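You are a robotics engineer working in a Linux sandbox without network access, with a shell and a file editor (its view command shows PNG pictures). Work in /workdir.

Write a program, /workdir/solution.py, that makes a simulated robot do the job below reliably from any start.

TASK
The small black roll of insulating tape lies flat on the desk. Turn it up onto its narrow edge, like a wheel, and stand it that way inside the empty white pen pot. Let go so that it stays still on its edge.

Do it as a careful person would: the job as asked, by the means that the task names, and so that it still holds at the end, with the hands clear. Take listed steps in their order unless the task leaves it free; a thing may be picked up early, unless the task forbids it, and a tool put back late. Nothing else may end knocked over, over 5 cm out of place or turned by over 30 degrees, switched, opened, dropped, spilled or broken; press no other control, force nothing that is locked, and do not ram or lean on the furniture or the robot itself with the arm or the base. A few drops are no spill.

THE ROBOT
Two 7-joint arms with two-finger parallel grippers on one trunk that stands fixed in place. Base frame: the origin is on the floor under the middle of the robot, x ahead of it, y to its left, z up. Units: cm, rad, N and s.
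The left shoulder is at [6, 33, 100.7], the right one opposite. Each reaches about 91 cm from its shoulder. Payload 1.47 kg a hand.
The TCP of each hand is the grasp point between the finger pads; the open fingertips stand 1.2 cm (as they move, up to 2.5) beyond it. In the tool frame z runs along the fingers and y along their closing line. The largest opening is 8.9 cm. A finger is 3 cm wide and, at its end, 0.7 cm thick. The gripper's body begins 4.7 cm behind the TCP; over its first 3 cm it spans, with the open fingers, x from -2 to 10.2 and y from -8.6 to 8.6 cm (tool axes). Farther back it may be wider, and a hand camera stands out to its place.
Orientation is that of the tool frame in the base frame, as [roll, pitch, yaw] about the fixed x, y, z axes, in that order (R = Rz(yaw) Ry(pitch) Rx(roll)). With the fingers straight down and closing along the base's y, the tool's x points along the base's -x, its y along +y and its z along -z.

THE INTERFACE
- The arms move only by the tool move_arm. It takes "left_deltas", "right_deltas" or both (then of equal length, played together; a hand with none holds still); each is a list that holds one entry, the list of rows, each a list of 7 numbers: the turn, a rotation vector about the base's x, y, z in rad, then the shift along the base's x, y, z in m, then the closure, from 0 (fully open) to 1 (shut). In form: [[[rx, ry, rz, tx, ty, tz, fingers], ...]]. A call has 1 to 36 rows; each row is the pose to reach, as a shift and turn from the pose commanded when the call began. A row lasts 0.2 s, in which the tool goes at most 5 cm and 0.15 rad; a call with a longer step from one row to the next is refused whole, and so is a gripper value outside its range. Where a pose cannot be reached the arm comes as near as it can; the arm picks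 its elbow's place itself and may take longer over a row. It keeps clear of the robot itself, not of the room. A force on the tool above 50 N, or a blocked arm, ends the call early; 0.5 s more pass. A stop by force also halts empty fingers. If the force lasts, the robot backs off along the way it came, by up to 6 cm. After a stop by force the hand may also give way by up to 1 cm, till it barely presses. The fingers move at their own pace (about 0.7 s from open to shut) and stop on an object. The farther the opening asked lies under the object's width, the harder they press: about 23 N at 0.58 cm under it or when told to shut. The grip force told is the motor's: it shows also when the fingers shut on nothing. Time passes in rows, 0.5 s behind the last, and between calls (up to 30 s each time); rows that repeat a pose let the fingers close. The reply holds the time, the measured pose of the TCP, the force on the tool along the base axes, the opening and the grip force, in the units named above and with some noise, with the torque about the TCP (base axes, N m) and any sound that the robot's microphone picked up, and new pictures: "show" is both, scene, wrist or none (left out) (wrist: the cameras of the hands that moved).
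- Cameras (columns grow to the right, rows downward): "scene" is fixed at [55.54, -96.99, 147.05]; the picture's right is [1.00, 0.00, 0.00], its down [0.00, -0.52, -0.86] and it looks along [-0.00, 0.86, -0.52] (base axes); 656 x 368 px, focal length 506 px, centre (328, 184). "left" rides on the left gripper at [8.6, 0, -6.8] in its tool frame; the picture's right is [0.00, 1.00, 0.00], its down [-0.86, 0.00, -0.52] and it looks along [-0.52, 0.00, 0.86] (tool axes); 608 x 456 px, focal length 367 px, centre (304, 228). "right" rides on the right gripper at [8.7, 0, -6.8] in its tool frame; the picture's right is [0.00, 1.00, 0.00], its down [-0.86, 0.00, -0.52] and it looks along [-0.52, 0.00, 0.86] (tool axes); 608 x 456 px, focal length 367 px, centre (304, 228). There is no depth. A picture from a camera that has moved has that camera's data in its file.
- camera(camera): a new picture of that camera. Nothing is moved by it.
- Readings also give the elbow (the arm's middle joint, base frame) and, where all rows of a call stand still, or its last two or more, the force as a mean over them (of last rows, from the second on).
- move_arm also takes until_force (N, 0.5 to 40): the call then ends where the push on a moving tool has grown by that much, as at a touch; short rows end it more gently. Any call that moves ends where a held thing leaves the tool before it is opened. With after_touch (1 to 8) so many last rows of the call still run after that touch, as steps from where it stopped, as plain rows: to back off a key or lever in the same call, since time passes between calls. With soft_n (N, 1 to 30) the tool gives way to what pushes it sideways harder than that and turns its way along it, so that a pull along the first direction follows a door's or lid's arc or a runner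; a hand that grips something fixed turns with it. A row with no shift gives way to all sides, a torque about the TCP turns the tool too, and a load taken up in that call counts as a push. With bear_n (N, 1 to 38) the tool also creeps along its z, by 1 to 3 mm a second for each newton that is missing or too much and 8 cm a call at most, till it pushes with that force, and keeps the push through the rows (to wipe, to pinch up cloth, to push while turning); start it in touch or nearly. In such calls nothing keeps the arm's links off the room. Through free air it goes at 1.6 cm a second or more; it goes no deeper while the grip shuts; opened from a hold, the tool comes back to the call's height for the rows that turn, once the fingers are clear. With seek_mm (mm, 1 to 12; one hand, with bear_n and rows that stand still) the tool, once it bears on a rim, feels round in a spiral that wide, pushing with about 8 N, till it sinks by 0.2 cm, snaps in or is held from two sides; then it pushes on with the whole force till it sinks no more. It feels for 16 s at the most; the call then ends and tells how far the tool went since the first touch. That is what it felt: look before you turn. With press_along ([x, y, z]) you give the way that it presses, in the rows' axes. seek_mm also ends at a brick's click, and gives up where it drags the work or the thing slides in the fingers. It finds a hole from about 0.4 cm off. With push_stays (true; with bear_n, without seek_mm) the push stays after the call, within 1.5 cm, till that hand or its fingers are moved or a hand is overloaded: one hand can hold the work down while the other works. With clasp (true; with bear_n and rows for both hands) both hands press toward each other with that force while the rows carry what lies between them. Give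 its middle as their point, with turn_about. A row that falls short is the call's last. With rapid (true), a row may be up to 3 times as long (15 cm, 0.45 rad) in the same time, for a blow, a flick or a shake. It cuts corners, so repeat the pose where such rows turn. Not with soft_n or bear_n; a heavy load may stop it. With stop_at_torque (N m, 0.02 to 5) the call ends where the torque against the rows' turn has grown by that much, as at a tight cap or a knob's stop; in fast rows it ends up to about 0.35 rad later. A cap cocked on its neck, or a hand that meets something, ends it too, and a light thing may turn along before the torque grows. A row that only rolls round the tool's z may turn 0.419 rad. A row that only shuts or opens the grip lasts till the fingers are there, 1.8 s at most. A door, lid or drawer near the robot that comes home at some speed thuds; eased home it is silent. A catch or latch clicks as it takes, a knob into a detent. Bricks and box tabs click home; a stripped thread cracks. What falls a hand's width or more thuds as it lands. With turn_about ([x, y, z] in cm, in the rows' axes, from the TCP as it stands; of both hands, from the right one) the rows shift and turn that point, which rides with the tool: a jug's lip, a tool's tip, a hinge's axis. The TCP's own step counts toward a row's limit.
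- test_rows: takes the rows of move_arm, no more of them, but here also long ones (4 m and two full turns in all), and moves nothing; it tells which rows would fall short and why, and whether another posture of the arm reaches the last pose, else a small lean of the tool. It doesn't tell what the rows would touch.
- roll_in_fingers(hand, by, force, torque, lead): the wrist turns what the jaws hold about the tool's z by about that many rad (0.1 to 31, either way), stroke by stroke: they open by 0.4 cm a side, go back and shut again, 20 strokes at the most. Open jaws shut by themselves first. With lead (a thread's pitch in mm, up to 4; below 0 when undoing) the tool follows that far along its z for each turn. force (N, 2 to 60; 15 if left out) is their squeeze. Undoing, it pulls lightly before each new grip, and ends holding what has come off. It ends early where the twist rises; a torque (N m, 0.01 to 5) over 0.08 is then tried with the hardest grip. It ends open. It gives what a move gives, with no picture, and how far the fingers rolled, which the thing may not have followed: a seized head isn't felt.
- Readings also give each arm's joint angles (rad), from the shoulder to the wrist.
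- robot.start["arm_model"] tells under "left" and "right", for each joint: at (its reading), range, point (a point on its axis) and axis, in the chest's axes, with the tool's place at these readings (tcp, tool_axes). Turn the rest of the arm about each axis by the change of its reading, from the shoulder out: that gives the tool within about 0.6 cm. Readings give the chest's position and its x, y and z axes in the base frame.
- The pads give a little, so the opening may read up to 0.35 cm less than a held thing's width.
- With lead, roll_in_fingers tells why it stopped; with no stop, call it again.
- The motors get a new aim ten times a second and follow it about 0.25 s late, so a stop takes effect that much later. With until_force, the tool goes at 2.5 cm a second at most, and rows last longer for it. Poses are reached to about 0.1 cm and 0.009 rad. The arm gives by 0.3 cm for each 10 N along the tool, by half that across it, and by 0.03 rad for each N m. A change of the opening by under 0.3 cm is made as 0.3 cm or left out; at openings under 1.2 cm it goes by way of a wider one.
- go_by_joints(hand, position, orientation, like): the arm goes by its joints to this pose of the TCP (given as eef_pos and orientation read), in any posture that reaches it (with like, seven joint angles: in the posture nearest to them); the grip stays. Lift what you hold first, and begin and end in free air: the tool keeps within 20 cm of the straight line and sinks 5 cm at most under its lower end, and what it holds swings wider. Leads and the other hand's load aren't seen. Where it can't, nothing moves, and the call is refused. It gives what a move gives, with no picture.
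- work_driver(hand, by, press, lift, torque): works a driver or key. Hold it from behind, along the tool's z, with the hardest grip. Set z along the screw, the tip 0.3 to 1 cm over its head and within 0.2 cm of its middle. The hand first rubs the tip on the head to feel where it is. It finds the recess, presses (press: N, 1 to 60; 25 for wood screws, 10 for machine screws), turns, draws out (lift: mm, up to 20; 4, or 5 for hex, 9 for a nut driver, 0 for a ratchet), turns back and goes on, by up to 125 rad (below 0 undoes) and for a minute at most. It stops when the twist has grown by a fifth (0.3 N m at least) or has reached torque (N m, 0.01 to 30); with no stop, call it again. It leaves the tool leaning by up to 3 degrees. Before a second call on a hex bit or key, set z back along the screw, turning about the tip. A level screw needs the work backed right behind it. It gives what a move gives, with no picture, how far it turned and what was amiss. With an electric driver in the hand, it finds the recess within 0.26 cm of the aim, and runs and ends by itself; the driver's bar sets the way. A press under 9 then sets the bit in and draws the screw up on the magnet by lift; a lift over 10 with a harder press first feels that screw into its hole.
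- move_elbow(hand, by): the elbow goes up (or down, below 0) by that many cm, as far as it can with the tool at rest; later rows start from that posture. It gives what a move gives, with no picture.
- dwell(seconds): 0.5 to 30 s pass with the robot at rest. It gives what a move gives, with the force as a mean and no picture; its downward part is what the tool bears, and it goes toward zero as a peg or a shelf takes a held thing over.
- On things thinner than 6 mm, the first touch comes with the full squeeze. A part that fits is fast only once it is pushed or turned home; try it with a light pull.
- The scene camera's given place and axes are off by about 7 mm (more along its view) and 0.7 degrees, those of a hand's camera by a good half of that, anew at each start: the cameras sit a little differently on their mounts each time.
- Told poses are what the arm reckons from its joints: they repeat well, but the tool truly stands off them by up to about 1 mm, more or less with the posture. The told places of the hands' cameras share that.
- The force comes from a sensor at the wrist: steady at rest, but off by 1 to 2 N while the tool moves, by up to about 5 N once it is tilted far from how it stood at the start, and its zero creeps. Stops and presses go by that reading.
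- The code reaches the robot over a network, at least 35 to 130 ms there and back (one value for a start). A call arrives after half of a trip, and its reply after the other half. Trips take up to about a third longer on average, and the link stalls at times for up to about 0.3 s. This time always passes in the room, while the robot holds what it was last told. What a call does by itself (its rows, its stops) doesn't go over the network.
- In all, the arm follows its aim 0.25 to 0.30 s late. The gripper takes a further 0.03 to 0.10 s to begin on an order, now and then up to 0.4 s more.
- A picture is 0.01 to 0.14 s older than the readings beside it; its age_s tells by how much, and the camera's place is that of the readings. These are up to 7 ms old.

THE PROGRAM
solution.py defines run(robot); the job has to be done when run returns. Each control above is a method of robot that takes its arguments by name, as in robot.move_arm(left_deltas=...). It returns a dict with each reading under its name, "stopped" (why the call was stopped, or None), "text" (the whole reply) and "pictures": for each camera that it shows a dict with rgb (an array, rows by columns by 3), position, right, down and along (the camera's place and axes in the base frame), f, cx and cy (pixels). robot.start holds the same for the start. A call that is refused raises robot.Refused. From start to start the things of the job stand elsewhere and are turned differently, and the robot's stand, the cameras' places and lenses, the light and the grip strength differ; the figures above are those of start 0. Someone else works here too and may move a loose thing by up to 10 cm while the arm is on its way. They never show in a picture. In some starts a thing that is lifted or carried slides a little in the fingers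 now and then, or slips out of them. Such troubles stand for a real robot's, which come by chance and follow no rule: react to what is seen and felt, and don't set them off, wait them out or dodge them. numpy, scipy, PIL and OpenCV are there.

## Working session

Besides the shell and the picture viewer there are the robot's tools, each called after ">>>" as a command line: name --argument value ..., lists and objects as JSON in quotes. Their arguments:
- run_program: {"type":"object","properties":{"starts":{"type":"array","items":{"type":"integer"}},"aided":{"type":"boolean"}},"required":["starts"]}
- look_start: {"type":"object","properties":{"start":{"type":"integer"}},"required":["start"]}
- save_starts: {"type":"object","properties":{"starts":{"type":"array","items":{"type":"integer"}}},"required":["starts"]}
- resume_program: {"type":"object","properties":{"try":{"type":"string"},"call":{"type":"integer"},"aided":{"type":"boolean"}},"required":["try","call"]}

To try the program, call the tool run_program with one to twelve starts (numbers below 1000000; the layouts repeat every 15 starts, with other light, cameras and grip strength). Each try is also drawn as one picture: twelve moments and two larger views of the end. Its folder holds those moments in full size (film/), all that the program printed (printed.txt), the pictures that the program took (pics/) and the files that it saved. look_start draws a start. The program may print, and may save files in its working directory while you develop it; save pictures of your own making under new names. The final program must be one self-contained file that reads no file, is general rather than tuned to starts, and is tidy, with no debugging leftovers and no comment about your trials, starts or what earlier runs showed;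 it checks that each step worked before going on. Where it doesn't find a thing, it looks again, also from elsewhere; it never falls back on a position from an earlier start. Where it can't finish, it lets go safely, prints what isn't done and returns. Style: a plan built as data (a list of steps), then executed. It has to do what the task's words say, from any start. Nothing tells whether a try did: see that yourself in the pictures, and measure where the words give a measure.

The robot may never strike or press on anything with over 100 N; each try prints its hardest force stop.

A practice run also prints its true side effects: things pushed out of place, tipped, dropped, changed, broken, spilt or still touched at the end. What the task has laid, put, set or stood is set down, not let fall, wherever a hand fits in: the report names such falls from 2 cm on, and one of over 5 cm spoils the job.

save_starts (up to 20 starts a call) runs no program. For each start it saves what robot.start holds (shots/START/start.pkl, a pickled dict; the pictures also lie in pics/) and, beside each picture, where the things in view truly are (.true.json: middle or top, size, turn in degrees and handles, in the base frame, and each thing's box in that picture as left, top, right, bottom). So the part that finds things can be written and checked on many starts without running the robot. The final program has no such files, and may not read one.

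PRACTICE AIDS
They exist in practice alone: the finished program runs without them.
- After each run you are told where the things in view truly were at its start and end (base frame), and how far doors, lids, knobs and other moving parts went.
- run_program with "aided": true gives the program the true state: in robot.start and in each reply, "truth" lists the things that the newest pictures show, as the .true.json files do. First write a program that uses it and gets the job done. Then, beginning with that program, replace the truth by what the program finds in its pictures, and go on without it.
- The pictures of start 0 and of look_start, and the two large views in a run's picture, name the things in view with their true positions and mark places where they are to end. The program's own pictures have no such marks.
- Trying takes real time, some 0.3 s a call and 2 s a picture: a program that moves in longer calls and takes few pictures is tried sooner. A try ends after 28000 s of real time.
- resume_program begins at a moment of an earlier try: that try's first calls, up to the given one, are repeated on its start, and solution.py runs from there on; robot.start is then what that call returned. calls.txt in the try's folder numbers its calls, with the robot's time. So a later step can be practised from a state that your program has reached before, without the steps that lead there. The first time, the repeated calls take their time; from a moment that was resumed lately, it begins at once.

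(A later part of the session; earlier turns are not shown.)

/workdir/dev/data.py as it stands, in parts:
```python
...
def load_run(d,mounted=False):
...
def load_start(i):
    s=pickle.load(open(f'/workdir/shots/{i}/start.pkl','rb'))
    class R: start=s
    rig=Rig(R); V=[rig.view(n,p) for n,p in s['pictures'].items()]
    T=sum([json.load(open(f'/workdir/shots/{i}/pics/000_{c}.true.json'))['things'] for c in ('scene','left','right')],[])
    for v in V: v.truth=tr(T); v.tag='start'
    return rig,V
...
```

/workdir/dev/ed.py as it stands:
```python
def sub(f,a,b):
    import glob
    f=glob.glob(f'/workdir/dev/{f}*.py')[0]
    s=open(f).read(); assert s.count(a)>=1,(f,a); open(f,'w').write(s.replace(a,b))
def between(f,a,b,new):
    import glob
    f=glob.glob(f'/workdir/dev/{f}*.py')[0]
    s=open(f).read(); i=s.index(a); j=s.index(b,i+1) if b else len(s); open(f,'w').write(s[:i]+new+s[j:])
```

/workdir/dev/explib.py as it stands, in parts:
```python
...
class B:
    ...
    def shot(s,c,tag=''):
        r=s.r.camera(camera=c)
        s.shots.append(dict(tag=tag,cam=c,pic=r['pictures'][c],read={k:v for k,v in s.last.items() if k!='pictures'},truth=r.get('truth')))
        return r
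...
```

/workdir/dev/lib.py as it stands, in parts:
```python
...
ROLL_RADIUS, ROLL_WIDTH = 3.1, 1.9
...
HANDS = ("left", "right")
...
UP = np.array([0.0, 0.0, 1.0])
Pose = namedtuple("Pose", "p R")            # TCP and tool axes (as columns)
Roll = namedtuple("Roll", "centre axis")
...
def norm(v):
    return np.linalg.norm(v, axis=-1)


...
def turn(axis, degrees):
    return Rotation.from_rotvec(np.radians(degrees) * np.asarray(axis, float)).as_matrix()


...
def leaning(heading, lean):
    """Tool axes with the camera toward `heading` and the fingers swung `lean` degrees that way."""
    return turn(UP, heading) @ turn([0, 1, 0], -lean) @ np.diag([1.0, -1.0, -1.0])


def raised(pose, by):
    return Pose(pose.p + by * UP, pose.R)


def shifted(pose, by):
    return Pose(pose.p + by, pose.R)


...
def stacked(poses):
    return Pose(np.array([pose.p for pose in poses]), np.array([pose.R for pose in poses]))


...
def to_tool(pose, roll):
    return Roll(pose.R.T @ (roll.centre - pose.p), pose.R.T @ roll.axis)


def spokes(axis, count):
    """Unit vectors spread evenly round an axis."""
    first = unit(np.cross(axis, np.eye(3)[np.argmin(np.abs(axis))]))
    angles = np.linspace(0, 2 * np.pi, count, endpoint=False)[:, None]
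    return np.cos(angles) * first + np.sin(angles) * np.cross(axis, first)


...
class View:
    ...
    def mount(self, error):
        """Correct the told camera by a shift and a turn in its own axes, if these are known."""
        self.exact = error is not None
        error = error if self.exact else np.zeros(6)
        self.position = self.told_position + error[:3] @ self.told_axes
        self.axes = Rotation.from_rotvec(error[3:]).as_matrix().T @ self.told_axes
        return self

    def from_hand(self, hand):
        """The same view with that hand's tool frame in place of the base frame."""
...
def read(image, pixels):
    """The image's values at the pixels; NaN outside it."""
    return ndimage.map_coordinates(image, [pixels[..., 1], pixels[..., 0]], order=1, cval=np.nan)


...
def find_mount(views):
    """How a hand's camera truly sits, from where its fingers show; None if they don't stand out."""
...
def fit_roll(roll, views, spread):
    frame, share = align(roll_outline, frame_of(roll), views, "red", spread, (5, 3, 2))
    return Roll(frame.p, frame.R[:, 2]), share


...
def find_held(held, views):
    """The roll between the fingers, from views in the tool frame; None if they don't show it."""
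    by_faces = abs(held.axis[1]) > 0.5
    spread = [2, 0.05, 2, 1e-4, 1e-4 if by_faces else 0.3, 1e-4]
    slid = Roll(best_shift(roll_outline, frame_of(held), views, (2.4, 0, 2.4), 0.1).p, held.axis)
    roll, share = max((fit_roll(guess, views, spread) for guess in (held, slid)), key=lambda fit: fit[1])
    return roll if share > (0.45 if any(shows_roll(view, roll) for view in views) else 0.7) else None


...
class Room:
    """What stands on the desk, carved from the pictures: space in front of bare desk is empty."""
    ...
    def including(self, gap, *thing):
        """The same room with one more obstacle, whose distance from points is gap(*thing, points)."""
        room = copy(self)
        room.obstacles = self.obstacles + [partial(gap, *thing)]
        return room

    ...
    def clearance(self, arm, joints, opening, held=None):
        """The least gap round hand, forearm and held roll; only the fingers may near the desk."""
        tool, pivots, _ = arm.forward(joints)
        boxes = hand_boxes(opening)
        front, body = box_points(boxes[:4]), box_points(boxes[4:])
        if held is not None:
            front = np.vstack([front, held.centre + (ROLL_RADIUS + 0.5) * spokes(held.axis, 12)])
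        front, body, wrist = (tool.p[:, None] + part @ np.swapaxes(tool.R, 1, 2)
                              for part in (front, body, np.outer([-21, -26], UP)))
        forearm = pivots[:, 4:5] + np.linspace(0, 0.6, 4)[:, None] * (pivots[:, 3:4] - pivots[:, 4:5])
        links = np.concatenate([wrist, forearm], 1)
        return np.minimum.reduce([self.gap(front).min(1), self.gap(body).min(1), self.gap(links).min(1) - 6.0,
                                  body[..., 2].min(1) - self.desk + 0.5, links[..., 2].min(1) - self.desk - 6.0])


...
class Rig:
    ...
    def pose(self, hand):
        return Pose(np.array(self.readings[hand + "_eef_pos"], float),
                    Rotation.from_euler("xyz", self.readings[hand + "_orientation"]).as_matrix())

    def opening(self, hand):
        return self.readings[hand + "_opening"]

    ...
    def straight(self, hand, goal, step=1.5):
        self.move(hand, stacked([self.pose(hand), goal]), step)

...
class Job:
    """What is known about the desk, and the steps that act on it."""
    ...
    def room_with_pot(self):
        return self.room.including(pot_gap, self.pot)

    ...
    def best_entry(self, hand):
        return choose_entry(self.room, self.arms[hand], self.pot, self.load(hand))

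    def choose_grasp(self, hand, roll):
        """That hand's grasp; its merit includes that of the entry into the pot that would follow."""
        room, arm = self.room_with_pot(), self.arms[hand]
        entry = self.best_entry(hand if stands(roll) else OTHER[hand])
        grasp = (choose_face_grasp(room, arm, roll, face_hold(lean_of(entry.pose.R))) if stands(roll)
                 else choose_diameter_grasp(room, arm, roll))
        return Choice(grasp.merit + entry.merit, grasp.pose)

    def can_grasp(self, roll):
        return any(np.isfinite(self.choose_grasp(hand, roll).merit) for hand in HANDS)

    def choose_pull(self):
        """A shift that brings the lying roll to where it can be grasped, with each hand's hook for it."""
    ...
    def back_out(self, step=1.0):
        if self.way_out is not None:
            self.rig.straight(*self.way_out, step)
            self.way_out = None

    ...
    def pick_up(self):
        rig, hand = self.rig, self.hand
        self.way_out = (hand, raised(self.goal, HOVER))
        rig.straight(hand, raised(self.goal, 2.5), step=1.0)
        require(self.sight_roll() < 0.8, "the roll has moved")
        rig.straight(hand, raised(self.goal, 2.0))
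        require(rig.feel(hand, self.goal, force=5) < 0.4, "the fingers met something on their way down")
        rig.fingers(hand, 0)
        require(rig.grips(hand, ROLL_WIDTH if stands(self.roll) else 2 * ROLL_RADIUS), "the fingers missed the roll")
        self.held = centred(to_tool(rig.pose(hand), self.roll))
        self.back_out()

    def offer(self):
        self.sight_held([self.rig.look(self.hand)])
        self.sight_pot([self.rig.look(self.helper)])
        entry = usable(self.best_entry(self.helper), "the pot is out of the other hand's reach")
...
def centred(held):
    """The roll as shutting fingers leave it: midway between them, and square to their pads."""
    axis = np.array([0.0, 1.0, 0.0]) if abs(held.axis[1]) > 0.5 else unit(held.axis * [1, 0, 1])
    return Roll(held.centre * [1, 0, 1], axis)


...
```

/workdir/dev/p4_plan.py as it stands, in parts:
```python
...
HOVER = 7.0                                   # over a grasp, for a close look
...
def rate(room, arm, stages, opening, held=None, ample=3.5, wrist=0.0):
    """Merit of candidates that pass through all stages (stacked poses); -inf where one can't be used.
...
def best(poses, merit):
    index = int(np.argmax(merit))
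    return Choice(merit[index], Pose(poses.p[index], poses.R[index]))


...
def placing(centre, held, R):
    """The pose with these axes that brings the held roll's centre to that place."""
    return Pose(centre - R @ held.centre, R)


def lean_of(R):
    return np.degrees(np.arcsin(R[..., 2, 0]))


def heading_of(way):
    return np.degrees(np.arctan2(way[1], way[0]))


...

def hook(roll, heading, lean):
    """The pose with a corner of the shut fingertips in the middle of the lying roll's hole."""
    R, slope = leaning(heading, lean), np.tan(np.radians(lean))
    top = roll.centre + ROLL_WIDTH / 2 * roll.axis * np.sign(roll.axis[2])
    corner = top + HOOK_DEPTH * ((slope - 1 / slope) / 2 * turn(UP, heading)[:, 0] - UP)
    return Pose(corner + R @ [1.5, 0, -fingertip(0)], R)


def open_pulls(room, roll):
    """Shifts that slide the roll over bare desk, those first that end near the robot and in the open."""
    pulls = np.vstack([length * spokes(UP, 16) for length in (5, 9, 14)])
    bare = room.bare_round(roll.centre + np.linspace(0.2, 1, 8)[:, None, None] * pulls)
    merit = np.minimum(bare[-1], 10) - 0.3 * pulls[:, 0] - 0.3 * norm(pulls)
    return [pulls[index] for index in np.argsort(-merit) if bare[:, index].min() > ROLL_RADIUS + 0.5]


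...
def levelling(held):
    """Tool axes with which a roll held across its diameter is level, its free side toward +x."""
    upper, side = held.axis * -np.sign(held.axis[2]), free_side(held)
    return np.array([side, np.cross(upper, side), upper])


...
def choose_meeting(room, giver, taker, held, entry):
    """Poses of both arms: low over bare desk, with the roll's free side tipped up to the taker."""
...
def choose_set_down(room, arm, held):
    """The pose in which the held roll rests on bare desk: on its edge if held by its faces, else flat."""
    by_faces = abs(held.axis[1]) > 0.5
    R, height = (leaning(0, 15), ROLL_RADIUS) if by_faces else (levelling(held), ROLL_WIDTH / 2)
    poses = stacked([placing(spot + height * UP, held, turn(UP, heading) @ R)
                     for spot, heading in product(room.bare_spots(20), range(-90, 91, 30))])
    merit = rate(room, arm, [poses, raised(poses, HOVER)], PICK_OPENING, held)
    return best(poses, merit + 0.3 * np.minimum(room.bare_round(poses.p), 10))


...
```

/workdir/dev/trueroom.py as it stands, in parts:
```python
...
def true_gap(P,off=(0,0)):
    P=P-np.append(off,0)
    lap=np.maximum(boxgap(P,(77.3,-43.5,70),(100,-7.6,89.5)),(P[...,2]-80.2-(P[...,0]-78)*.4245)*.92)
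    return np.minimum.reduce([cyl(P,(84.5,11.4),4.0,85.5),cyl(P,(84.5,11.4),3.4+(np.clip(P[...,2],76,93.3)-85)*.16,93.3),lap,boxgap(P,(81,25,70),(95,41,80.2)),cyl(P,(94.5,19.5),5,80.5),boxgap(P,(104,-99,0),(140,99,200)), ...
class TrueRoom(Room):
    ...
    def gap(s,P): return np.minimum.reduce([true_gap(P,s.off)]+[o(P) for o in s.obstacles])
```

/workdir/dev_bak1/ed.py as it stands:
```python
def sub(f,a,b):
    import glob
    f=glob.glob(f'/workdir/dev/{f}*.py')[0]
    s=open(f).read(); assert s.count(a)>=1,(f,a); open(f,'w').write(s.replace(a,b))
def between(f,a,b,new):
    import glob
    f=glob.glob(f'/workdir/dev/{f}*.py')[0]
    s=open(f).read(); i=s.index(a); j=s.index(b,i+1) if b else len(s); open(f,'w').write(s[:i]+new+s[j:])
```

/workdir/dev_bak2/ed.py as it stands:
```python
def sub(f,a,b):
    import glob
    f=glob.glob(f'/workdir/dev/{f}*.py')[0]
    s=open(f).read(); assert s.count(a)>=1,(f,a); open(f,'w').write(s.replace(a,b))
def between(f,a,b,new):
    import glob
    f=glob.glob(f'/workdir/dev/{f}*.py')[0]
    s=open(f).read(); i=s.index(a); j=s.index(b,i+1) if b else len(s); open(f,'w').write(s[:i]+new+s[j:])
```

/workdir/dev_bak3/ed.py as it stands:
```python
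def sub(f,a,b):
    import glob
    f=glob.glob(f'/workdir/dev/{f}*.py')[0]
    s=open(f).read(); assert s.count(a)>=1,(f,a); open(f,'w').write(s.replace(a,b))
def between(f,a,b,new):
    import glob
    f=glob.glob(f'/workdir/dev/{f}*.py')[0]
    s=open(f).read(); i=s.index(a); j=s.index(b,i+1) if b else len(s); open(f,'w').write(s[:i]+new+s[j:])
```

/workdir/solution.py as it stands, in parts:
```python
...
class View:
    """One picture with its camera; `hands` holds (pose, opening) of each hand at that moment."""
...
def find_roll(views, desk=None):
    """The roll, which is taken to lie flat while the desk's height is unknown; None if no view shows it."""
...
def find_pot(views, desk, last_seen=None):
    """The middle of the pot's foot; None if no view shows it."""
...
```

View /tmp/sheet.png

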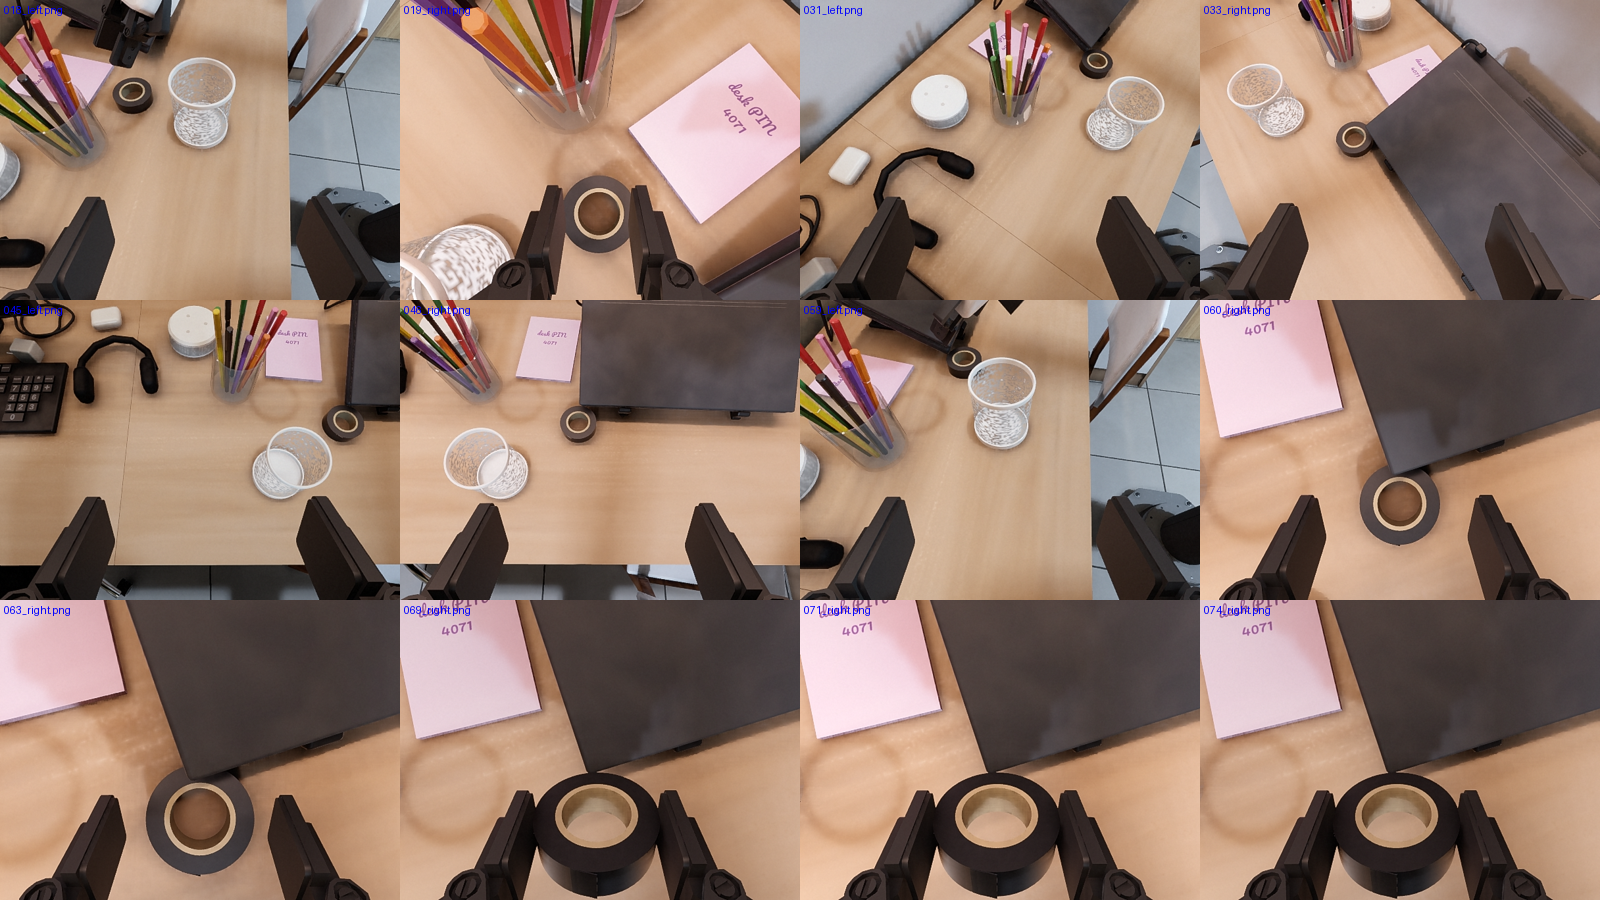

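```bash
cd /workdir && cat runs/022_start1063/pics/069_right.json; echo; cat > /tmp/a.py <<'E'
import sys,glob,json; sys.path.insert(0,'/workdir')
from solution import *
from PIL import Image
np.set_printoptions(precision=2,suppress=True)
def load(f):
    j=json.load(open(f[:-4]+'.json')); j['rgb']=np.array(Image.open(f).convert('RGB'))
    return View(f.split('_')[-1][:-4],j,{})
for f in sorted(glob.glob('runs/022_start1063/pics/*.png'))[3:]:
    v=load(f)
    p=find_pot([v],76.,np.array([67.6,4.8,76]))
    r=find_roll([v],76.)
    print(f.split('/')[-1],p,r and r.centre)
E
python /tmp/a.py; cat dev/mc3.py; cat dev/data.py
```

```text
{"position": [79.03, -8.05, 96.18], "right": [-0.3405, -0.9402, -0.0004], "down": [-0.938, 0.3397, -0.0699], "along": [0.0659, -0.0234, -0.9976], "f": 366.6, "cx": 304.0, "cy": 228.0, "age_s": 0.027}
004_left.png [67.41  4.46 76.  ] [79.33  0.95 76.67]
005_right.png [67.5   5.04 75.94] [79.3   1.64 76.65]
009_left.png [67.47  4.76 75.93] [79.34  1.12 76.62]
010_right.png [67.35  4.98 75.89] [79.22  1.51 76.66]
018_left.png [67.49  4.84 75.86] [79.43  1.21 76.69]
019_right.png None [79.1   1.28 76.62]
031_left.png [67.55  4.86 75.85] [76.32 -7.38 76.49]
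033_right.png [67.33  4.85 75.9 ] [76.06 -7.11 76.67]
045_left.png [67.51  4.65 75.95] [76.32 -7.53 76.6 ]
046_right.png [67.49  5.12 75.86] [76.28 -6.9  76.66]
059_left.png [67.49  4.83 75.89] [76.33 -7.35 76.64]
060_right.png None [76.25 -6.9  76.63]
063_right.png None [76.24 -6.93 76.64]
069_right.png None None
071_right.png None None
074_right.png None None
093_left.png None [65.03 19.9  76.85]
094_right.png None None
098_left.png [66.86  5.18 75.99] [64.9  19.96 76.96]
099_right.png None None
104_left.png [66.87  5.36 75.9 ] [64.95 20.06 76.84]
105_right.png [66.72  5.62 75.87] [64.83 20.5  76.68]
113_left.png None [65.07 20.27 76.7 ]
114_right.png None [64.71 20.04 76.67]
116_right.png None [64.7  20.03 76.66]
122_right.png None None
123_left.png None None
133_right.png [66.7   5.27 75.9 ] None
134_left.png None None
141_right.png None None
145_right.png [66.66  5.46 75.91] None
148_left.png [66.85  5.19 75.96] None
149_right.png [66.66  5.47 75.91] None
152_left.png [66.87  5.14 75.97] None
164_left.png [66.86  5.17 75.96] None
166_left.png [66.86  5.17 75.96] None
from trueroom import *
import multiprocessing as mp,time,sys
def one(d):
    n=int(d.split('start')[1]); rig,_=load_start(n%15); V=load_run(d,True)
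    off=np.array({0:(0,-10),1:(0,-10),2:(0,-5),3:(5,0),4:(0,-5),5:(0,0),6:(10,-5),7:(0,-10),8:(5,0),9:(10,0),10:(5,0),11:(0,-5),12:(5,-5),13:(0,0),14:(5,-10)}[n%15])
    roll=find_roll(V[3:7]); desk=76.; pot=find_pot(V[3:7],desk)
    rng=np.random.default_rng(n); out=[]
    while len(out)<14:
        a=rng.uniform(0,6.283); c=np.append(roll.centre[:2]+rng.uniform(4,10)*np.array([np.cos(a),np.sin(a)]),76.95)
        if true_gap(c,off)<3.3 or norm((c-pot)[:2])<7.5 or c[0]<53+off[0]+3: continue
        j=Job.__new__(Job); j.arms=rig.arms; j.pot=pot; j.roll=Roll(c,UP); j.hand=None; j.held=None; j.desk=desk
        j.room=Room(V[:7],desk,[(roll.centre,3.1),(pot,4.08),(c,3.1)])
        if j.can_grasp(j.roll): out.append('.')
        else:
            try: j.choose_pull(); out.append('h')
            except Setback: out.append(f' NONE{c[:2]}gap{true_gap(c,off):.1f},pot{norm((c-pot)[:2]):.1f} ')
    return n%15,off,pot[:2],''.join(out)
if __name__=='__main__':
    for r in mp.Pool(2).imap(one,sorted(glob.glob('../runs/020_*')+glob.glob('../runs/016_start3[456]'))): print(*r,flush=True)
import pickle,glob,json,os
os.system('cat /workdir/dev/p[0-6]_*.py > /workdir/dev/lib.py')
from lib import *
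import lib
from mont import mont
np.set_printoptions(precision=2,suppress=True,linewidth=200)
def tr(truth):
    o={}
    for t in truth or []:
        if t['name']=='insulating tape' and 'centre' in t:
            o['roll']=np.array(t['centre'])+[0,0,0.05*(t['centre'][2]==76.9)]; o['tilt']=t['tilt']
        if t['name']=='pen pot': o['pot']=np.array((t.get('centre') or t['top'])[:2]+[76.])
    return o
def load_run(d,mounted=False):
    V=[]; tic={}
    for s in pickle.load(open(d+'/shots.pkl','rb')):
        v=View(s['name'],s['pic'],{h:(Pose(*x[0]),x[1]) for h,x in s['hands'].items()}); v.tag=s['tag']; v.truth=tr(s['truth']); V.append(v)
        if v.name in HANDS:
            t=v.hands[v.name][0]; p,R=tic.setdefault(v.name,(v.axes@(t.p-v.position),v.axes@t.R))
            v.hands[v.name]=(Pose(v.position+p@v.axes,v.axes.T@R),v.hands[v.name][1])
        v.shot=s; v.idx=len(V)-1
        if mounted: v.mount(s['mounts'].get(v.name))
    return V
def load_start(i):
    s=pickle.load(open(f'/workdir/shots/{i}/start.pkl','rb'))
    class R: start=s
    rig=Rig(R); V=[rig.view(n,p) for n,p in s['pictures'].items()]
    T=sum([json.load(open(f'/workdir/shots/{i}/pics/000_{c}.true.json'))['things'] for c in ('scene','left','right')],[])
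    for v in V: v.truth=tr(T); v.tag='start'
    return rig,V
def draw(v,edges,k=1):
    im=cv2.resize(v.rgb.astype('u1'),None,fx=k,fy=k,interpolation=cv2.INTER_CUBIC)
    for p in v.project(edges[:,0]):
        if np.abs(p).max()<3000: cv2.circle(im,tuple(int(round(x)) for x in (p+.5)*k-.5),1,(0,255,0),-1)
    return im
def show_fit(v,outline,f,layer,k=3,half=None):
    E=outline(f,v); P,N,off,con=match_edges(v,getattr(v,layer),E,2); px=v.project(P); c=np.nan_to_num((px.min(0)+px.max(0))/2); half=half or max(np.ptp(px,axis=0))/2+25
    k=200/half; M=np.array([[k,0,200-k*c[0]],[0,k,200-k*c[1]]]); im=cv2.warpAffine(v.rgb.astype('u1'),M,(400,400),flags=cv2.INTER_CUBIC)
    for p,o,cn in zip(px,off,con):
        cv2.circle(im,tuple(int(round(x)) for x in M@np.append(p,1)),1,(0,255,0) if abs(o)<1.2 and cn>7.2 else (255,0,0) if cn>7.2 else (0,0,255),-1)
    return im
```

```bash
cd /workdir && cp solution.py dev/v1_final.py && cat > solution.py <<'E'
def run(robot):
    r = robot.camera(camera="scene")
    print([(t["name"], t.get("centre") or t.get("top"), t.get("tilt")) for t in r["truth"] if t["name"] in ("pen pot", "insulating tape", "grey laptop")])
    r = robot.dwell(seconds=0.5)
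    for h in ("left", "right"): print(h, r[h+"_eef_pos"], r[h+"_orientation"], r[h+"_joint angles"], r[h+"_opening"])
E
ls runs/022_start1063/film
```

```text
00_0s.png
01_21s.png
02_44s.png
03_60s.png
04_78s.png
05_98s.png
06_121s.png
07_146s.png
08_174s.png
09_206s.png
10_243s.png
11_274s.png
```

>>> resume_program --try "022_start1063" --call 61 --aided true

```text
start 1063: the program ran to its end; ended at 127 s after 2 calls; force stops 0; side effects: insulating tape is still touched; picture: runs/023_start1063/film.png
truly, at the start (base frame, cm): insulating tape middle [79.4, 1.2, 76.9], turned -127.0 degrees; pen pot top [67.6, 4.8, 76.4], turned -107.0 degrees; pen pot middle [67.6, 4.8, 80.9], turned -107.0 degrees
truly, at the end (base frame, cm): insulating tape middle [66.1, 20.1, 79.0], turned -90.0 degrees; pen pot top [67.0, 5.4, 76.4], turned -102.0 degrees; pen pot middle [67.0, 5.4, 80.9], turned -102.0 degrees; fineliner pen middle [82.1, 13.2, 84.7], turned 143.0 degrees; fineliner pen middle [81.6, 11.4, 84.4], turned 179.0 degrees; fineliner pen middle [83.6, 14.3, 85.0], turned 107.0 degrees; fineliner pen middle [82.1, 9.7, 84.1], turned -145.0 degrees; pen cup middle [84.5, 11.4, 80.7], turned -90.0 degrees; fineliner pen middle [85.4, 14.1, 84.1], turned 71.0 degrees; fineliner pen middle [83.5, 8.5, 85.0], turned -109.0 degrees; fineliner pen middle [86.9, 13.1, 84.4], turned 35.0 degrees; fineliner pen middle [85.3, 8.6, 84.1], turned -73.0 degrees; fineliner pen middle [87.5, 11.3, 84.7], turned -1.0 degrees; headset middle [88.1, 32.9, 78.1], turned -80.0 degrees; fineliner pen middle [86.9, 9.6, 85.0], turned -37.0 degrees; keyboard number pad three key middle [79.0, 46.3, 77.8], slid to -0.0 (shut 0.0, open 0.2)
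truly, parts that move: grey laptop lid turns from 0 (shut) to 100 (open) degrees: -0 at the start, -0 to -0 on the way, 0 at the end; keyboard number pad three key slides from 0 (shut) to 2 (open) mm: -0 at the start, -0 to -0 on the way, -0 at the end; keyboard plus key slides from 0 (shut) to 2 (open) mm: -0 at the start, -0 to -0 on the way, -0 at the end; keyboard number pad six key slides from 0 (shut) to 2 (open) mm: -0 at the start, -0 to -0 on the way, -0 at the end; keyboard number pad two key slides from 0 (shut) to 2 (open) mm: -0 at the start, -0 to -0 on the way, -0 at the end; keyboard number pad zero key slides from 0 (shut) to 2 (open) mm: -0 at the start, -0 to -0 on the way, -0 at the end; keyboard minus key slides from 0 (shut) to 2 (open) mm: -0 at the start, -0 to -0 on the way, -0 at the end
[('insulating tape', [66.0, 20.1, 79.0], 53), ('pen pot', [67.0, 5.4, 76.4], None), ('pen pot', [67.0, 5.4, 80.9], 0)]
left [64.22, 38.87, 108.2] [3.131, -1.091, -1.465] [-0.45, 0.581, -0.049, 1.216, 1.025, 1.808, -1.962] 8.88
right [65.59, 20.05, 81.02] [-3.138, -0.612, 0.0] [0.693, 1.173, 0.283, 0.855, -0.935, 0.857, 1.29] 6.2
```

>>> resume_program --try "022_start1063" --call 53 --aided true

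```text
start 1063: the program ran to its end; ended at 108 s after 2 calls; force stops 0; side effects: insulating tape is still touched; picture: runs/024_start1063/film.png
truly, at the start (base frame, cm): insulating tape middle [79.4, 1.2, 76.9], turned -127.0 degrees; pen pot top [67.6, 4.8, 76.4], turned -107.0 degrees; pen pot middle [67.6, 4.8, 80.9], turned -107.0 degrees
truly, at the end (base frame, cm): insulating tape middle [76.4, -7.3, 83.7], turned -110.0 degrees; pen pot top [67.6, 4.8, 76.4], turned -107.0 degrees; pen pot middle [67.6, 4.8, 80.9], turned -107.0 degrees; fineliner pen middle [83.5, 8.5, 85.0], turned -109.0 degrees; fineliner pen middle [82.1, 9.7, 84.1], turned -145.0 degrees; fineliner pen middle [85.3, 8.6, 84.1], turned -73.0 degrees; fineliner pen middle [81.6, 11.4, 84.4], turned 179.0 degrees; fineliner pen middle [86.9, 9.6, 85.0], turned -37.0 degrees; notepad middle [93.2, -1.0, 76.3], turned -96.0 degrees; fineliner pen middle [82.1, 13.2, 84.7], turned 143.0 degrees; pen cup middle [84.5, 11.4, 80.7], turned -90.0 degrees; grey laptop lid middle [87.2, -25.6, 83.5], turned to 0.0 degrees (shut 0.0, open 100.0); fineliner pen middle [87.5, 11.3, 84.7], turned -1.0 degrees; fineliner pen middle [83.6, 14.3, 85.0], turned 107.0 degrees; grey laptop middle [89.0, -25.7, 82.7], turned -93.0 degrees; laptop charging plug middle [98.3, -11.3, 88.2], turned -93.0 degrees
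truly, parts that move: grey laptop lid turns from 0 (shut) to 100 (open) degrees: -0 at the start, -0 to -0 on the way, 0 at the end; keyboard number pad three key slides from 0 (shut) to 2 (open) mm: -0 at the start, -0 to -0 on the way, -0 at the end; keyboard plus key slides from 0 (shut) to 2 (open) mm: -0 at the start, -0 to -0 on the way, -0 at the end; keyboard number pad six key slides from 0 (shut) to 2 (open) mm: -0 at the start, -0 to -0 on the way, -0 at the end; keyboard number pad two key slides from 0 (shut) to 2 (open) mm: -0 at the start, -0 to -0 on the way, -0 at the end; keyboard number pad zero key slides from 0 (shut) to 2 (open) mm: -0 at the start, -0 to -0 on the way, -0 at the end; keyboard minus key slides from 0 (shut) to 2 (open) mm: -0 at the start, -0 to -0 on the way, -0 at the end
[('insulating tape', [76.4, -7.3, 83.7], 53), ('pen pot', [67.6, 4.8, 76.4], None), ('pen pot', [67.6, 4.8, 80.9], 0), ('grey laptop', [89.0, -25.7, 82.7], 23)]
left [64.22, 24.31, 96.09] [-3.137, -1.052, -1.403] [-0.197, 0.429, 0.007, 1.756, 1.124, 1.293, -2.128] 8.88
right [75.92, -7.12, 85.65] [3.14, -0.611, -0.346] [0.279, 0.838, 0.241, 1.309, -0.932, 0.75, 1.374] 6.2
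```

>>> resume_program --try "022_start1063" --call 50 --aided true

```text
start 1063: the program ran to its end; ended at 104 s after 2 calls; force stops 0; side effects: none; picture: runs/025_start1063/film.png
truly, at the start (base frame, cm): insulating tape middle [79.4, 1.2, 76.9], turned -127.0 degrees; pen pot top [67.6, 4.8, 76.4], turned -107.0 degrees; pen pot middle [67.6, 4.8, 80.9], turned -107.0 degrees
truly, at the end (base frame, cm): insulating tape middle [76.3, -7.3, 76.9], turned -111.0 degrees; pen pot top [67.6, 4.8, 76.4], turned -107.0 degrees; pen pot middle [67.6, 4.8, 80.9], turned -107.0 degrees; notepad middle [93.2, -1.0, 76.3], turned -96.0 degrees; fineliner pen middle [83.5, 8.5, 85.0], turned -109.0 degrees; fineliner pen middle [82.1, 9.7, 84.1], turned -145.0 degrees; fineliner pen middle [85.3, 8.6, 84.1], turned -73.0 degrees; fineliner pen middle [81.6, 11.4, 84.4], turned 179.0 degrees; pen cup middle [84.5, 11.4, 80.7], turned -90.0 degrees; fineliner pen middle [86.9, 9.6, 85.0], turned -37.0 degrees; fineliner pen middle [82.1, 13.2, 84.7], turned 143.0 degrees; grey laptop lid middle [87.1, -25.6, 83.5], turned to -0.0 degrees (shut 0.0, open 100.0); laptop stand middle [87.8, -25.6, 80.9], turned -92.0 degrees; fineliner pen middle [87.5, 11.3, 84.7], turned -1.0 degrees; grey laptop middle [88.8, -25.7, 82.7], turned -92.0 degrees; fineliner pen middle [83.6, 14.3, 85.0], turned 107.0 degrees
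truly, parts that move: grey laptop lid turns from 0 (shut) to 100 (open) degrees: -0 at the start, -0 to -0 on the way, -0 at the end; keyboard number pad three key slides from 0 (shut) to 2 (open) mm: -0 at the start, -0 to -0 on the way, -0 at the end; keyboard plus key slides from 0 (shut) to 2 (open) mm: -0 at the start, -0 to -0 on the way, -0 at the end; keyboard number pad six key slides from 0 (shut) to 2 (open) mm: -0 at the start, -0 to -0 on the way, -0 at the end; keyboard number pad two key slides from 0 (shut) to 2 (open) mm: -0 at the start, -0 to -0 on the way, -0 at the end; keyboard number pad zero key slides from 0 (shut) to 2 (open) mm: -0 at the start, -0 to -0 on the way, -0 at the end; keyboard minus key slides from 0 (shut) to 2 (open) mm: -0 at the start, -0 to -0 on the way, -0 at the end
[('insulating tape', [76.3, -7.3, 76.9], 0), ('pen pot', [67.6, 4.8, 76.4], None), ('pen pot', [67.6, 4.8, 80.9], 0), ('grey laptop', [88.8, -25.7, 82.7], 23)]
left [64.23, 24.29, 96.08] [-3.136, -1.052, -1.404] [-0.197, 0.429, 0.007, 1.756, 1.124, 1.293, -2.128] 8.88
right [75.97, -7.1, 78.74] [3.136, -0.612, -0.347] [0.3, 0.958, 0.197, 1.288, -1.011, 0.67, 1.475] 7.36
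```

View /workdir/runs/022_start1063/film/05_98s.png

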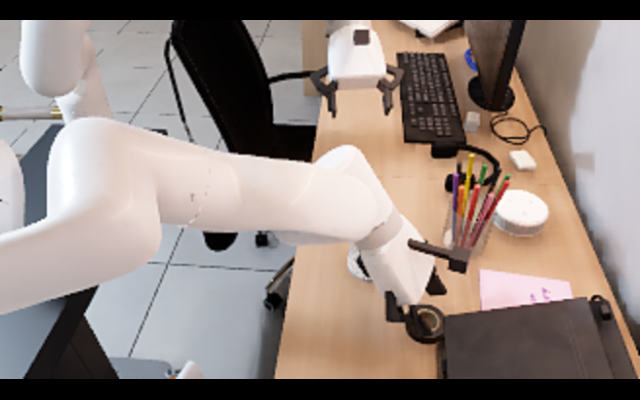

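```bash
cd /workdir/dev && python - <<'E'
from ed import *
sub('p3','''            front = np.vstack([front, held.centre + (ROLL_RADIUS + 0.5) * spokes(held.axis, 12)])
''','''            rim = held.centre + (ROLL_RADIUS + 0.3) * spokes(held.axis, 12)
            front = np.vstack([front, rim + ROLL_WIDTH / 2 * held.axis, rim - ROLL_WIDTH / 2 * held.axis])
''')
sub('p4','''    merit = np.minimum(bare[-1], 10) - 0.3 * pulls[:, 0] - 0.3 * norm(pulls)
''','''    headroom = room.gap(roll.centre + pulls + HOVER / 2 * UP)
    merit = np.minimum(bare[-1], 10) + np.minimum(headroom, 7) - 0.3 * pulls[:, 0] - 0.3 * norm(pulls)
''')
sub('p4','''def hook(roll, heading, lean):''','''def choose_lift_off(room, arm, grasp, opening, held):
    """The pose, at the grasp or beside it, from which the roll rises clear of anything that overhangs it."""
    shifts = np.vstack([np.zeros(3)] + [length * spokes(UP, 12) + 0.4 * UP for length in (1.5, 3)])
    poses = stacked([shifted(grasp, shift) for shift in shifts])
    merit = rate(room, arm, [raised(poses, height) for height in np.linspace(0, HOVER, 4)], opening, held)
    return best(poses, merit - 0.8 * norm(shifts))


def hook(roll, heading, lean):''')
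sub('p4','''    R, height = (leaning(0, 15), ROLL_RADIUS) if by_faces else (levelling(held), ROLL_WIDTH / 2)
    poses = stacked([placing(spot + height * UP, held, turn(UP, heading) @ R)
''','''    lean, height = (15, ROLL_RADIUS) if by_faces else (np.clip(lean_of(levelling(held)), 0, 50), ROLL_WIDTH / 2)
    poses = stacked([placing(spot + height * UP, held, leaning(heading, lean))
''')
sub('p2','''    roll, share = max((fit_roll(guess, views, spread) for guess in (held, slid)), key=lambda fit: fit[1])
''','''    tilted = [Roll(held.centre, turn([0, 1, 0], tilt) @ held.axis) for tilt in range(-60, 61, 20) if not by_faces]
    roll, share = max((fit_roll(guess, views, spread) for guess in [held, slid] + tilted), key=lambda fit: fit[1])
''')
sub('p6','''        self.held = centred(to_tool(rig.pose(hand), self.roll))
        self.back_out()
''','''        self.held = centred(to_tool(rig.pose(hand), self.roll))
        clear = choose_lift_off(self.room_with_pot(), self.arms[hand], rig.pose(hand), rig.opening(hand), self.held)
        self.way_out = (hand, raised(clear.pose, HOVER))
        rig.straight(hand, clear.pose, step=0.5)
        self.back_out()
''')
E
cat > t_held.py <<'E'
from data import *
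import importlib.util,time
sp=importlib.util.spec_from_file_location('old','v1_final.py'); old=importlib.util.module_from_spec(sp); sp.loader.exec_module(old)
n=0; worst=[]
for d in sorted(glob.glob('../runs/020_*')+glob.glob('../runs/016_*')):
    V=load_run(d,True)
    for v in V:
        if 'held' in v.shot:
            hand,h,ix=v.shot['held']; h=Roll(*h)
            if abs(h.axis[1])>.5: continue
            vs=[V[i].from_hand(hand) for i in ix]
            a=old.find_held(h,vs); t=time.process_time(); b=find_held(h,vs); t=time.process_time()-t
            # with a wrong prior tilt
            c=[find_held(Roll(h.centre,turn([0,1,0],k)@h.axis),vs) for k in (-50,30)]
            ang=lambda x,y: 99 if x is None or y is None else np.degrees(np.arccos(min(1,abs(x.axis@y.axis))))
            worst.append((ang(a,b),norm(a.centre-b.centre),ang(a,c[0]),ang(a,c[1]),t))
w=np.array(worst); print(len(w),w.max(0),np.percentile(w,90,axis=0),(w[:,2:4]>5).sum(0))
E
python t_held.py; cat trueroom.py
```

```text
59 [0.73 0.01 1.23 1.23 0.13] [0.08 0.   0.05 0.05 0.12] [0 0]
from data import *
# true clutter, for start 13's stand; off shifts it
def true_filled(off=(0,0),res=1.0):
    c=np.moveaxis(np.indices(Room.SHAPE),0,-1)+np.append(Room.ORIGIN,76.)
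    return true_gap(c,off)
def boxgap(P,lo,hi):
    b=np.maximum(np.array(lo)-P,P-np.array(hi)); return norm(np.maximum(b,0))+np.minimum(b.max(-1),0)
def cyl(P,c,r,top):
    a=norm(P[...,:2]-c)-r; b=P[...,2]-top
    return np.hypot(np.maximum(a,0),np.maximum(b,0))+np.minimum(np.maximum(a,b),0)
def true_gap(P,off=(0,0)):
    P=P-np.append(off,0)
    lap=np.maximum(boxgap(P,(77.3,-43.5,70),(100,-7.6,89.5)),(P[...,2]-80.2-(P[...,0]-78)*.4245)*.92)
    return np.minimum.reduce([cyl(P,(84.5,11.4),4.0,85.5),cyl(P,(84.5,11.4),3.4+(np.clip(P[...,2],76,93.3)-85)*.16,93.3),lap,boxgap(P,(81,25,70),(95,41,80.2)),cyl(P,(94.5,19.5),5,80.5),boxgap(P,(104,-99,0),(140,99,200)),boxgap(P,(74,43,70),(90,90,78.5))])
class TrueRoom(Room):
    def __init__(s,off=(0,0)): s.desk=76.; s.obstacles=[]; s.off=off
    def gap(s,P): return np.minimum.reduce([true_gap(P,s.off)]+[o(P) for o in s.obstacles])
```

```bash
cd /workdir/dev && cat > t63.py <<'E'
from trueroom import *
from PIL import Image
def load(f):
    j=json.load(open(f[:-4]+'.json')); j['rgb']=np.array(Image.open(f).convert('RGB'))
    return View(f.split('_')[-1][:-4],j,{})
V=[load(f) for f in sorted(glob.glob('../runs/022_start1063/pics/*.png'))]
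rig,_=load_start(13); pot=np.array([67.6,4.8,76])
j=Job.__new__(Job); j.arms=rig.arms; j.pot=pot; j.hand=None; j.held=None; j.desk=76.
j.roll=Roll(np.array([79.4,1.2,76.95]),UP); j.room=Room(V[:7],76.,[(j.roll.centre,3.1),(pot,4.08)])
print(j.can_grasp(j.roll)); print(np.array(open_pulls(j.room_with_pot(),j.roll))[:6]); p,h=j.choose_pull(); print('pull',p,true_gap(j.roll.centre+p))
j.roll=Roll(np.array([76.3,-7.3,76.95]),UP); j.room=Room(V[:7]+V[9:13],76.,[(j.roll.centre,3.1),(pot,4.08)])
g=j.choose_grasp('right',j.roll); print(g.merit,g.pose.p,heading_of(g.pose.R[:,0]),lean_of(g.pose.R))
held=centred(to_tool(g.pose,j.roll)); c=choose_lift_off(j.room_with_pot(),rig.arms['right'],g.pose,6.2,held); print(c.merit,c.pose.p-g.pose.p)
print(j.room.gap(j.roll.centre+np.outer(range(8),UP)))
v=V[16]; pose=Pose(np.array([75.92,-7.12,85.65]),Rotation.from_euler('xyz',[3.14,-.611,-.346]).as_matrix()); v.hands={'right':(pose,6.2)}
h0=centred(to_tool(pose,Roll(np.array([76.3,-7.3,83.9]),UP))); h=find_held(h0,[v.from_hand('right')]); print(h, h and np.degrees(np.arccos(abs((pose.R@h.axis)[2]))))
print(choose_set_down(j.room_with_pot(),rig.arms['right'],h))
e=j.best_entry('left').pose; print([c.merit for c in choose_meeting(j.room_with_pot(),rig.arms['right'],rig.arms['left'],h,e)])
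# normal layouts
for d in sorted(glob.glob('../runs/020_*')+glob.glob('../runs/016_start3[456]')):
    n=int(d.split('start')[1]); rig,_=load_start(n%15); V=load_run(d,True)
    j.arms=rig.arms; j.roll=find_roll(V[3:7]); j.pot=find_pot(V[3:7],76.); j.room=Room(V[:7],76.,[(j.roll.centre,3.1),(j.pot,4.08)])
    ch={h:j.choose_grasp(h,j.roll) for h in HANDS}; h=max(HANDS,key=lambda h:ch[h].merit); g=ch[h]
    c=choose_lift_off(j.room_with_pot(),rig.arms[h],g.pose,6.2,centred(to_tool(g.pose,j.roll)))
    print(n%15,h,round(g.merit,1),round(c.merit,1),c.pose.p-g.pose.p)
E
python t63.py
```

```text
False
[[-9.9  -9.9   0.  ]
 [-6.36 -6.36  0.  ]
 [-3.54 -3.54  0.  ]
 [-5.36 12.93  0.  ]
 [-1.91  4.62  0.  ]
 [-1.91 -4.62  0.  ]]
pull [-9.9 -9.9  0. ] 7.7994949366116515
12.043926497135288 [75.8  -7.12 78.73] -20.0 37.49999999999999
3.4710638284833495 [0. 0. 0.]
[4.06 4.03 4.03 4.03 4.03 4.06 4.06 4.08]
None NoneTraceback (most recent call last):
  File "/workdir/dev/t63.py", line 17, in <module>
    print(choose_set_down(j.room_with_pot(),rig.arms['right'],h))
          ~~~~~~~~~~~~~~~^^^^^^^^^^^^^^^^^^^^^^^^^^^^^^^^^^^^^^^
  File "/workdir/dev/lib.py", line 852, in choose_set_down
    by_faces = abs(held.axis[1]) > 0.5
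                   ^^^^^^^^^
AttributeError: 'NoneType' object has no attribute 'axis'
```

```bash
cd /workdir/dev && python - <<'E'
from ed import *
between('p4','def choose_lift_off','def hook(','''def choose_lift_off(room, pot, arm, grasp, opening, roll):
    """The pose, at the grasp or beside it, from which the roll rises clear of anything that may overhang it."""
    shifts = np.vstack([np.zeros(3)] + [length * spokes(UP, 16) + 0.4 * UP for length in (1, 2, 3)])
    poses = stacked([shifted(grasp, shift) for shift in shifts])
    merit = rate(room.including(pot_gap, pot), arm, [poses, raised(poses, HOVER)], opening, to_tool(grasp, roll))
    headroom = room.gap(roll.centre + shifts + HOVER / 2 * UP) - ROLL_RADIUS
    return best(poses, 0.3 * merit + 3 * np.minimum(headroom, 2.5) - norm(shifts))


''')
sub('p6','''        self.held = centred(to_tool(rig.pose(hand), self.roll))
        clear = choose_lift_off(self.room_with_pot(), self.arms[hand], rig.pose(hand), rig.opening(hand), self.held)
''','''        self.held = centred(to_tool(rig.pose(hand), self.roll))
        clear = choose_lift_off(self.room, self.pot, self.arms[hand], rig.pose(hand), rig.opening(hand), self.roll)
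''')
s=open('t63.py').read()
s=s.replace("choose_lift_off(j.room_with_pot(),rig.arms['right'],g.pose,6.2,held)","choose_lift_off(j.room,j.pot,rig.arms['right'],g.pose,6.2,j.roll)")
s=s.replace("choose_lift_off(j.room_with_pot(),rig.arms[h],g.pose,6.2,centred(to_tool(g.pose,j.roll)))","choose_lift_off(j.room,j.pot,rig.arms[h],g.pose,6.2,j.roll)")
s=s.replace("h0=centred(","""tp,tR=v.axes@(pose.p-v.position),v.axes@pose.R
for i,o in ((4,8.88),(6,8.88),(14,7.36),(15,7.36)): V[i].hands={'right':(Pose(V[i].position+tp@V[i].axes,V[i].axes.T@tR),o)}
m=find_mount([V[i] for i in (4,6,14,15)]); print(m); v.mount(m)
h0=centred(""")
open('t63.py','w').write(s)
E
python t63.py
```

```text
False
[[-9.9  -9.9   0.  ]
 [-6.36 -6.36  0.  ]
 [-3.54 -3.54  0.  ]
 [-5.36 12.93  0.  ]
 [-1.91  4.62  0.  ]
 [-1.91 -4.62  0.  ]]
pull [-9.9 -9.9  0. ] 7.7994949366116515
12.043926497135288 [75.8  -7.12 78.73] -20.0 37.49999999999999
5.485011084683221 [-2.77 -1.15  0.4 ]
[4.06 4.03 4.03 4.03 4.03 4.06 4.06 4.08]
[ 0.34 -0.24 -0.24 -0.    0.    0.  ]
Roll(centre=array([-0.76, -0.01,  1.91]), axis=array([ 1.  ,  0.  , -0.04])) 52.73633650050611
Choice(merit=np.float64(10.368882284576621), pose=Pose(p=array([ 68.15, -14.52,  78.76]), R=array([[ 0.56, -0.5 ,  0.66],
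       [-0.32, -0.87, -0.38],
       [ 0.77,  0.  , -0.64]])))
[np.float64(-inf), np.float64(-inf)]
4 right 16.3 9.7 [0. 0. 0.]
5 right 16.8 9.8 [0. 0. 0.]
6 right 15.9 10.0 [0. 0. 0.]
7 left 13.9 9.8 [0. 0. 0.]
8 right 17.1 9.8 [0. 0. 0.]
9 right 13.9 9.3 [0. 0. 0.]
10 right 14.8 9.8 [0. 0. 0.]
11 right 15.8 9.7 [0. 0. 0.]
12 right 16.7 9.8 [0. 0. 0.]
13 left -inf -inf [0. 0. 0.]
14 right 17.2 9.8 [0. 0. 0.]
0 right 16.5 9.8 [0. 0. 0.]
1 right 17.2 9.8 [0. 0. 0.]
2 right 17.2 9.8 [0. 0. 0.]
3 left 16.5 9.8 [0. 0. 0.]
```

```bash
cd /workdir && python - <<'E'
import sys; sys.path.insert(0,'dev')
from ed import *
sub('p4','''    shifts = np.vstack([np.zeros(3)] + [length * spokes(UP, 16) + 0.4 * UP for length in (1, 2, 3)])
    poses = stacked([shifted(grasp, shift) for shift in shifts])
''','''    shifts = np.vstack([np.zeros(3)] + [length * spokes(UP, 16) for length in (1, 2, 3)])
    poses = stacked([shifted(grasp, shift + 0.4 * UP) for shift in shifts])
''')
E
grep -l "Could not lower\|Could not let go\|Could not see" runs/*/printed.txt; grep -h "Could not lower\|Could not let go\|Could not see" runs/*/printed.txt | cut -c1-170; cat runs/0{13,14,15,16,20,21,22}_*/printed.txt | grep "left the tool" | cut -d: -f1 | sort | uniq -c; cat dev/x_drop.py
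```

```text
runs/008_start0/printed.txt
runs/008_start2/printed.txt
runs/008_start3/printed.txt
runs/009_start7/printed.txt
runs/014_start20/printed.txt
runs/015_start20/printed.txt
runs/017_start22/printed.txt
runs/017_start25/printed.txt
runs/017_start26/printed.txt
runs/017_start29/printed.txt
runs/018_start22/printed.txt
runs/018_start25/printed.txt
runs/018_start29/printed.txt
runs/019_start20/printed.txt
runs/022_start1062/printed.txt
runs/022_start1072/printed.txt
Could not lower the roll to the pot's floor: the pot is not round the roll.
Could not lower the roll to the pot's floor: the pot is not round the roll.
Could not lower the roll to the pot's floor: the pot is not round the roll.
Could not lower the roll to the pot's floor: the pot is not round the roll.
Could not lower the roll to the pot's floor: the pot is not round the roll.
Could not lower the roll to the pot's floor: the pot is not round the roll.
Could not lower the roll to the pot's floor: the pot is not round the roll.
Could not lower the roll to the pot's floor: the pot is not round the roll.
Could not lower the roll to the pot's floor: the pot is not round the roll.
Could not lower the roll to the pot's floor: the pot is not round the roll.
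Could not see that the roll stands still on its edge: the roll is not on its edge.
Could not see that the roll stands still on its edge: the roll is not on its edge.
Could not see that the roll stands still on its edge: the roll is not on its edge.
Could not see that the roll stands still on its edge: the roll is not on its edge.
Could not see that the roll stands still on its edge: the roll is not on its edge.
Could not see that the roll stands still on its edge: the roll is not on its edge.
Could not see that the roll stands still on its edge: the roll is not on its edge.
Could not see that the roll stands still on its edge: the roll is not on its edge.
Could not see that the roll stands still on its edge: the roll is not on its edge.
Could not see that the roll stands still on its edge: the roll is not on its edge.
Could not see that the roll stands still on its edge: the roll is not on its edge.
Could not see that the roll stands still on its edge: the roll is not on its edge.
Could not see that the roll stands still on its edge: the roll is not on its edge.
Could not lower the roll to the pot's floor: practice drop.
Could not lower the roll to the pot's floor: practice drop.
Could not lower the roll to the pot's floor: practice drop.
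Could not lower the roll to the pot's floor: practice drop.
Could not lower the roll to the pot's floor: the right hand fell short of its pose.
Could not lower the roll to the pot's floor: the left hand fell short of its pose.
Could not see that the roll stands still on its edge: the roll is not in the pot.
Could not see that the roll stands still on its edge: the roll is not in the pot.
Could not lower the roll to the pot's floor: practice drop.
Could not see that the roll stands still on its edge: the roll is not on its edge.
Could not see that the roll stands still on its edge: the roll is not in the pot.
Could not see that the roll stands still on its edge: the roll is not on its edge.
      8 Could not bring the roll upright over the pot
      2 Could not make way and look at the pot
     10 Could not pick the roll up
      4 Could not take the roll by its faces
     13 Could not tip the roll toward the other hand

_dropped=[]
def _drop(job):
    if _dropped: return Job.lower(job)
    _dropped.append(1); rig,hand=job.rig,job.hand
    pose=rig.pose(hand); c=to_base(pose,job.held).centre
    R=turn(pose.R[:,0],-60*job.arms[hand].side)@pose.R
    rig.straight(hand,placing(c-0.5*UP,job.held,R),.5)
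    rig.fingers(hand,5); rig.wait(1); rig.fingers(hand,0)
    rig.straight(hand,pose)
    raise Setback('practice drop')
_drop.__name__='lower'
PLAN=[_tagged(s._replace(action=_drop)) if s.name.startswith('lower') else s for s in PLAN]
```

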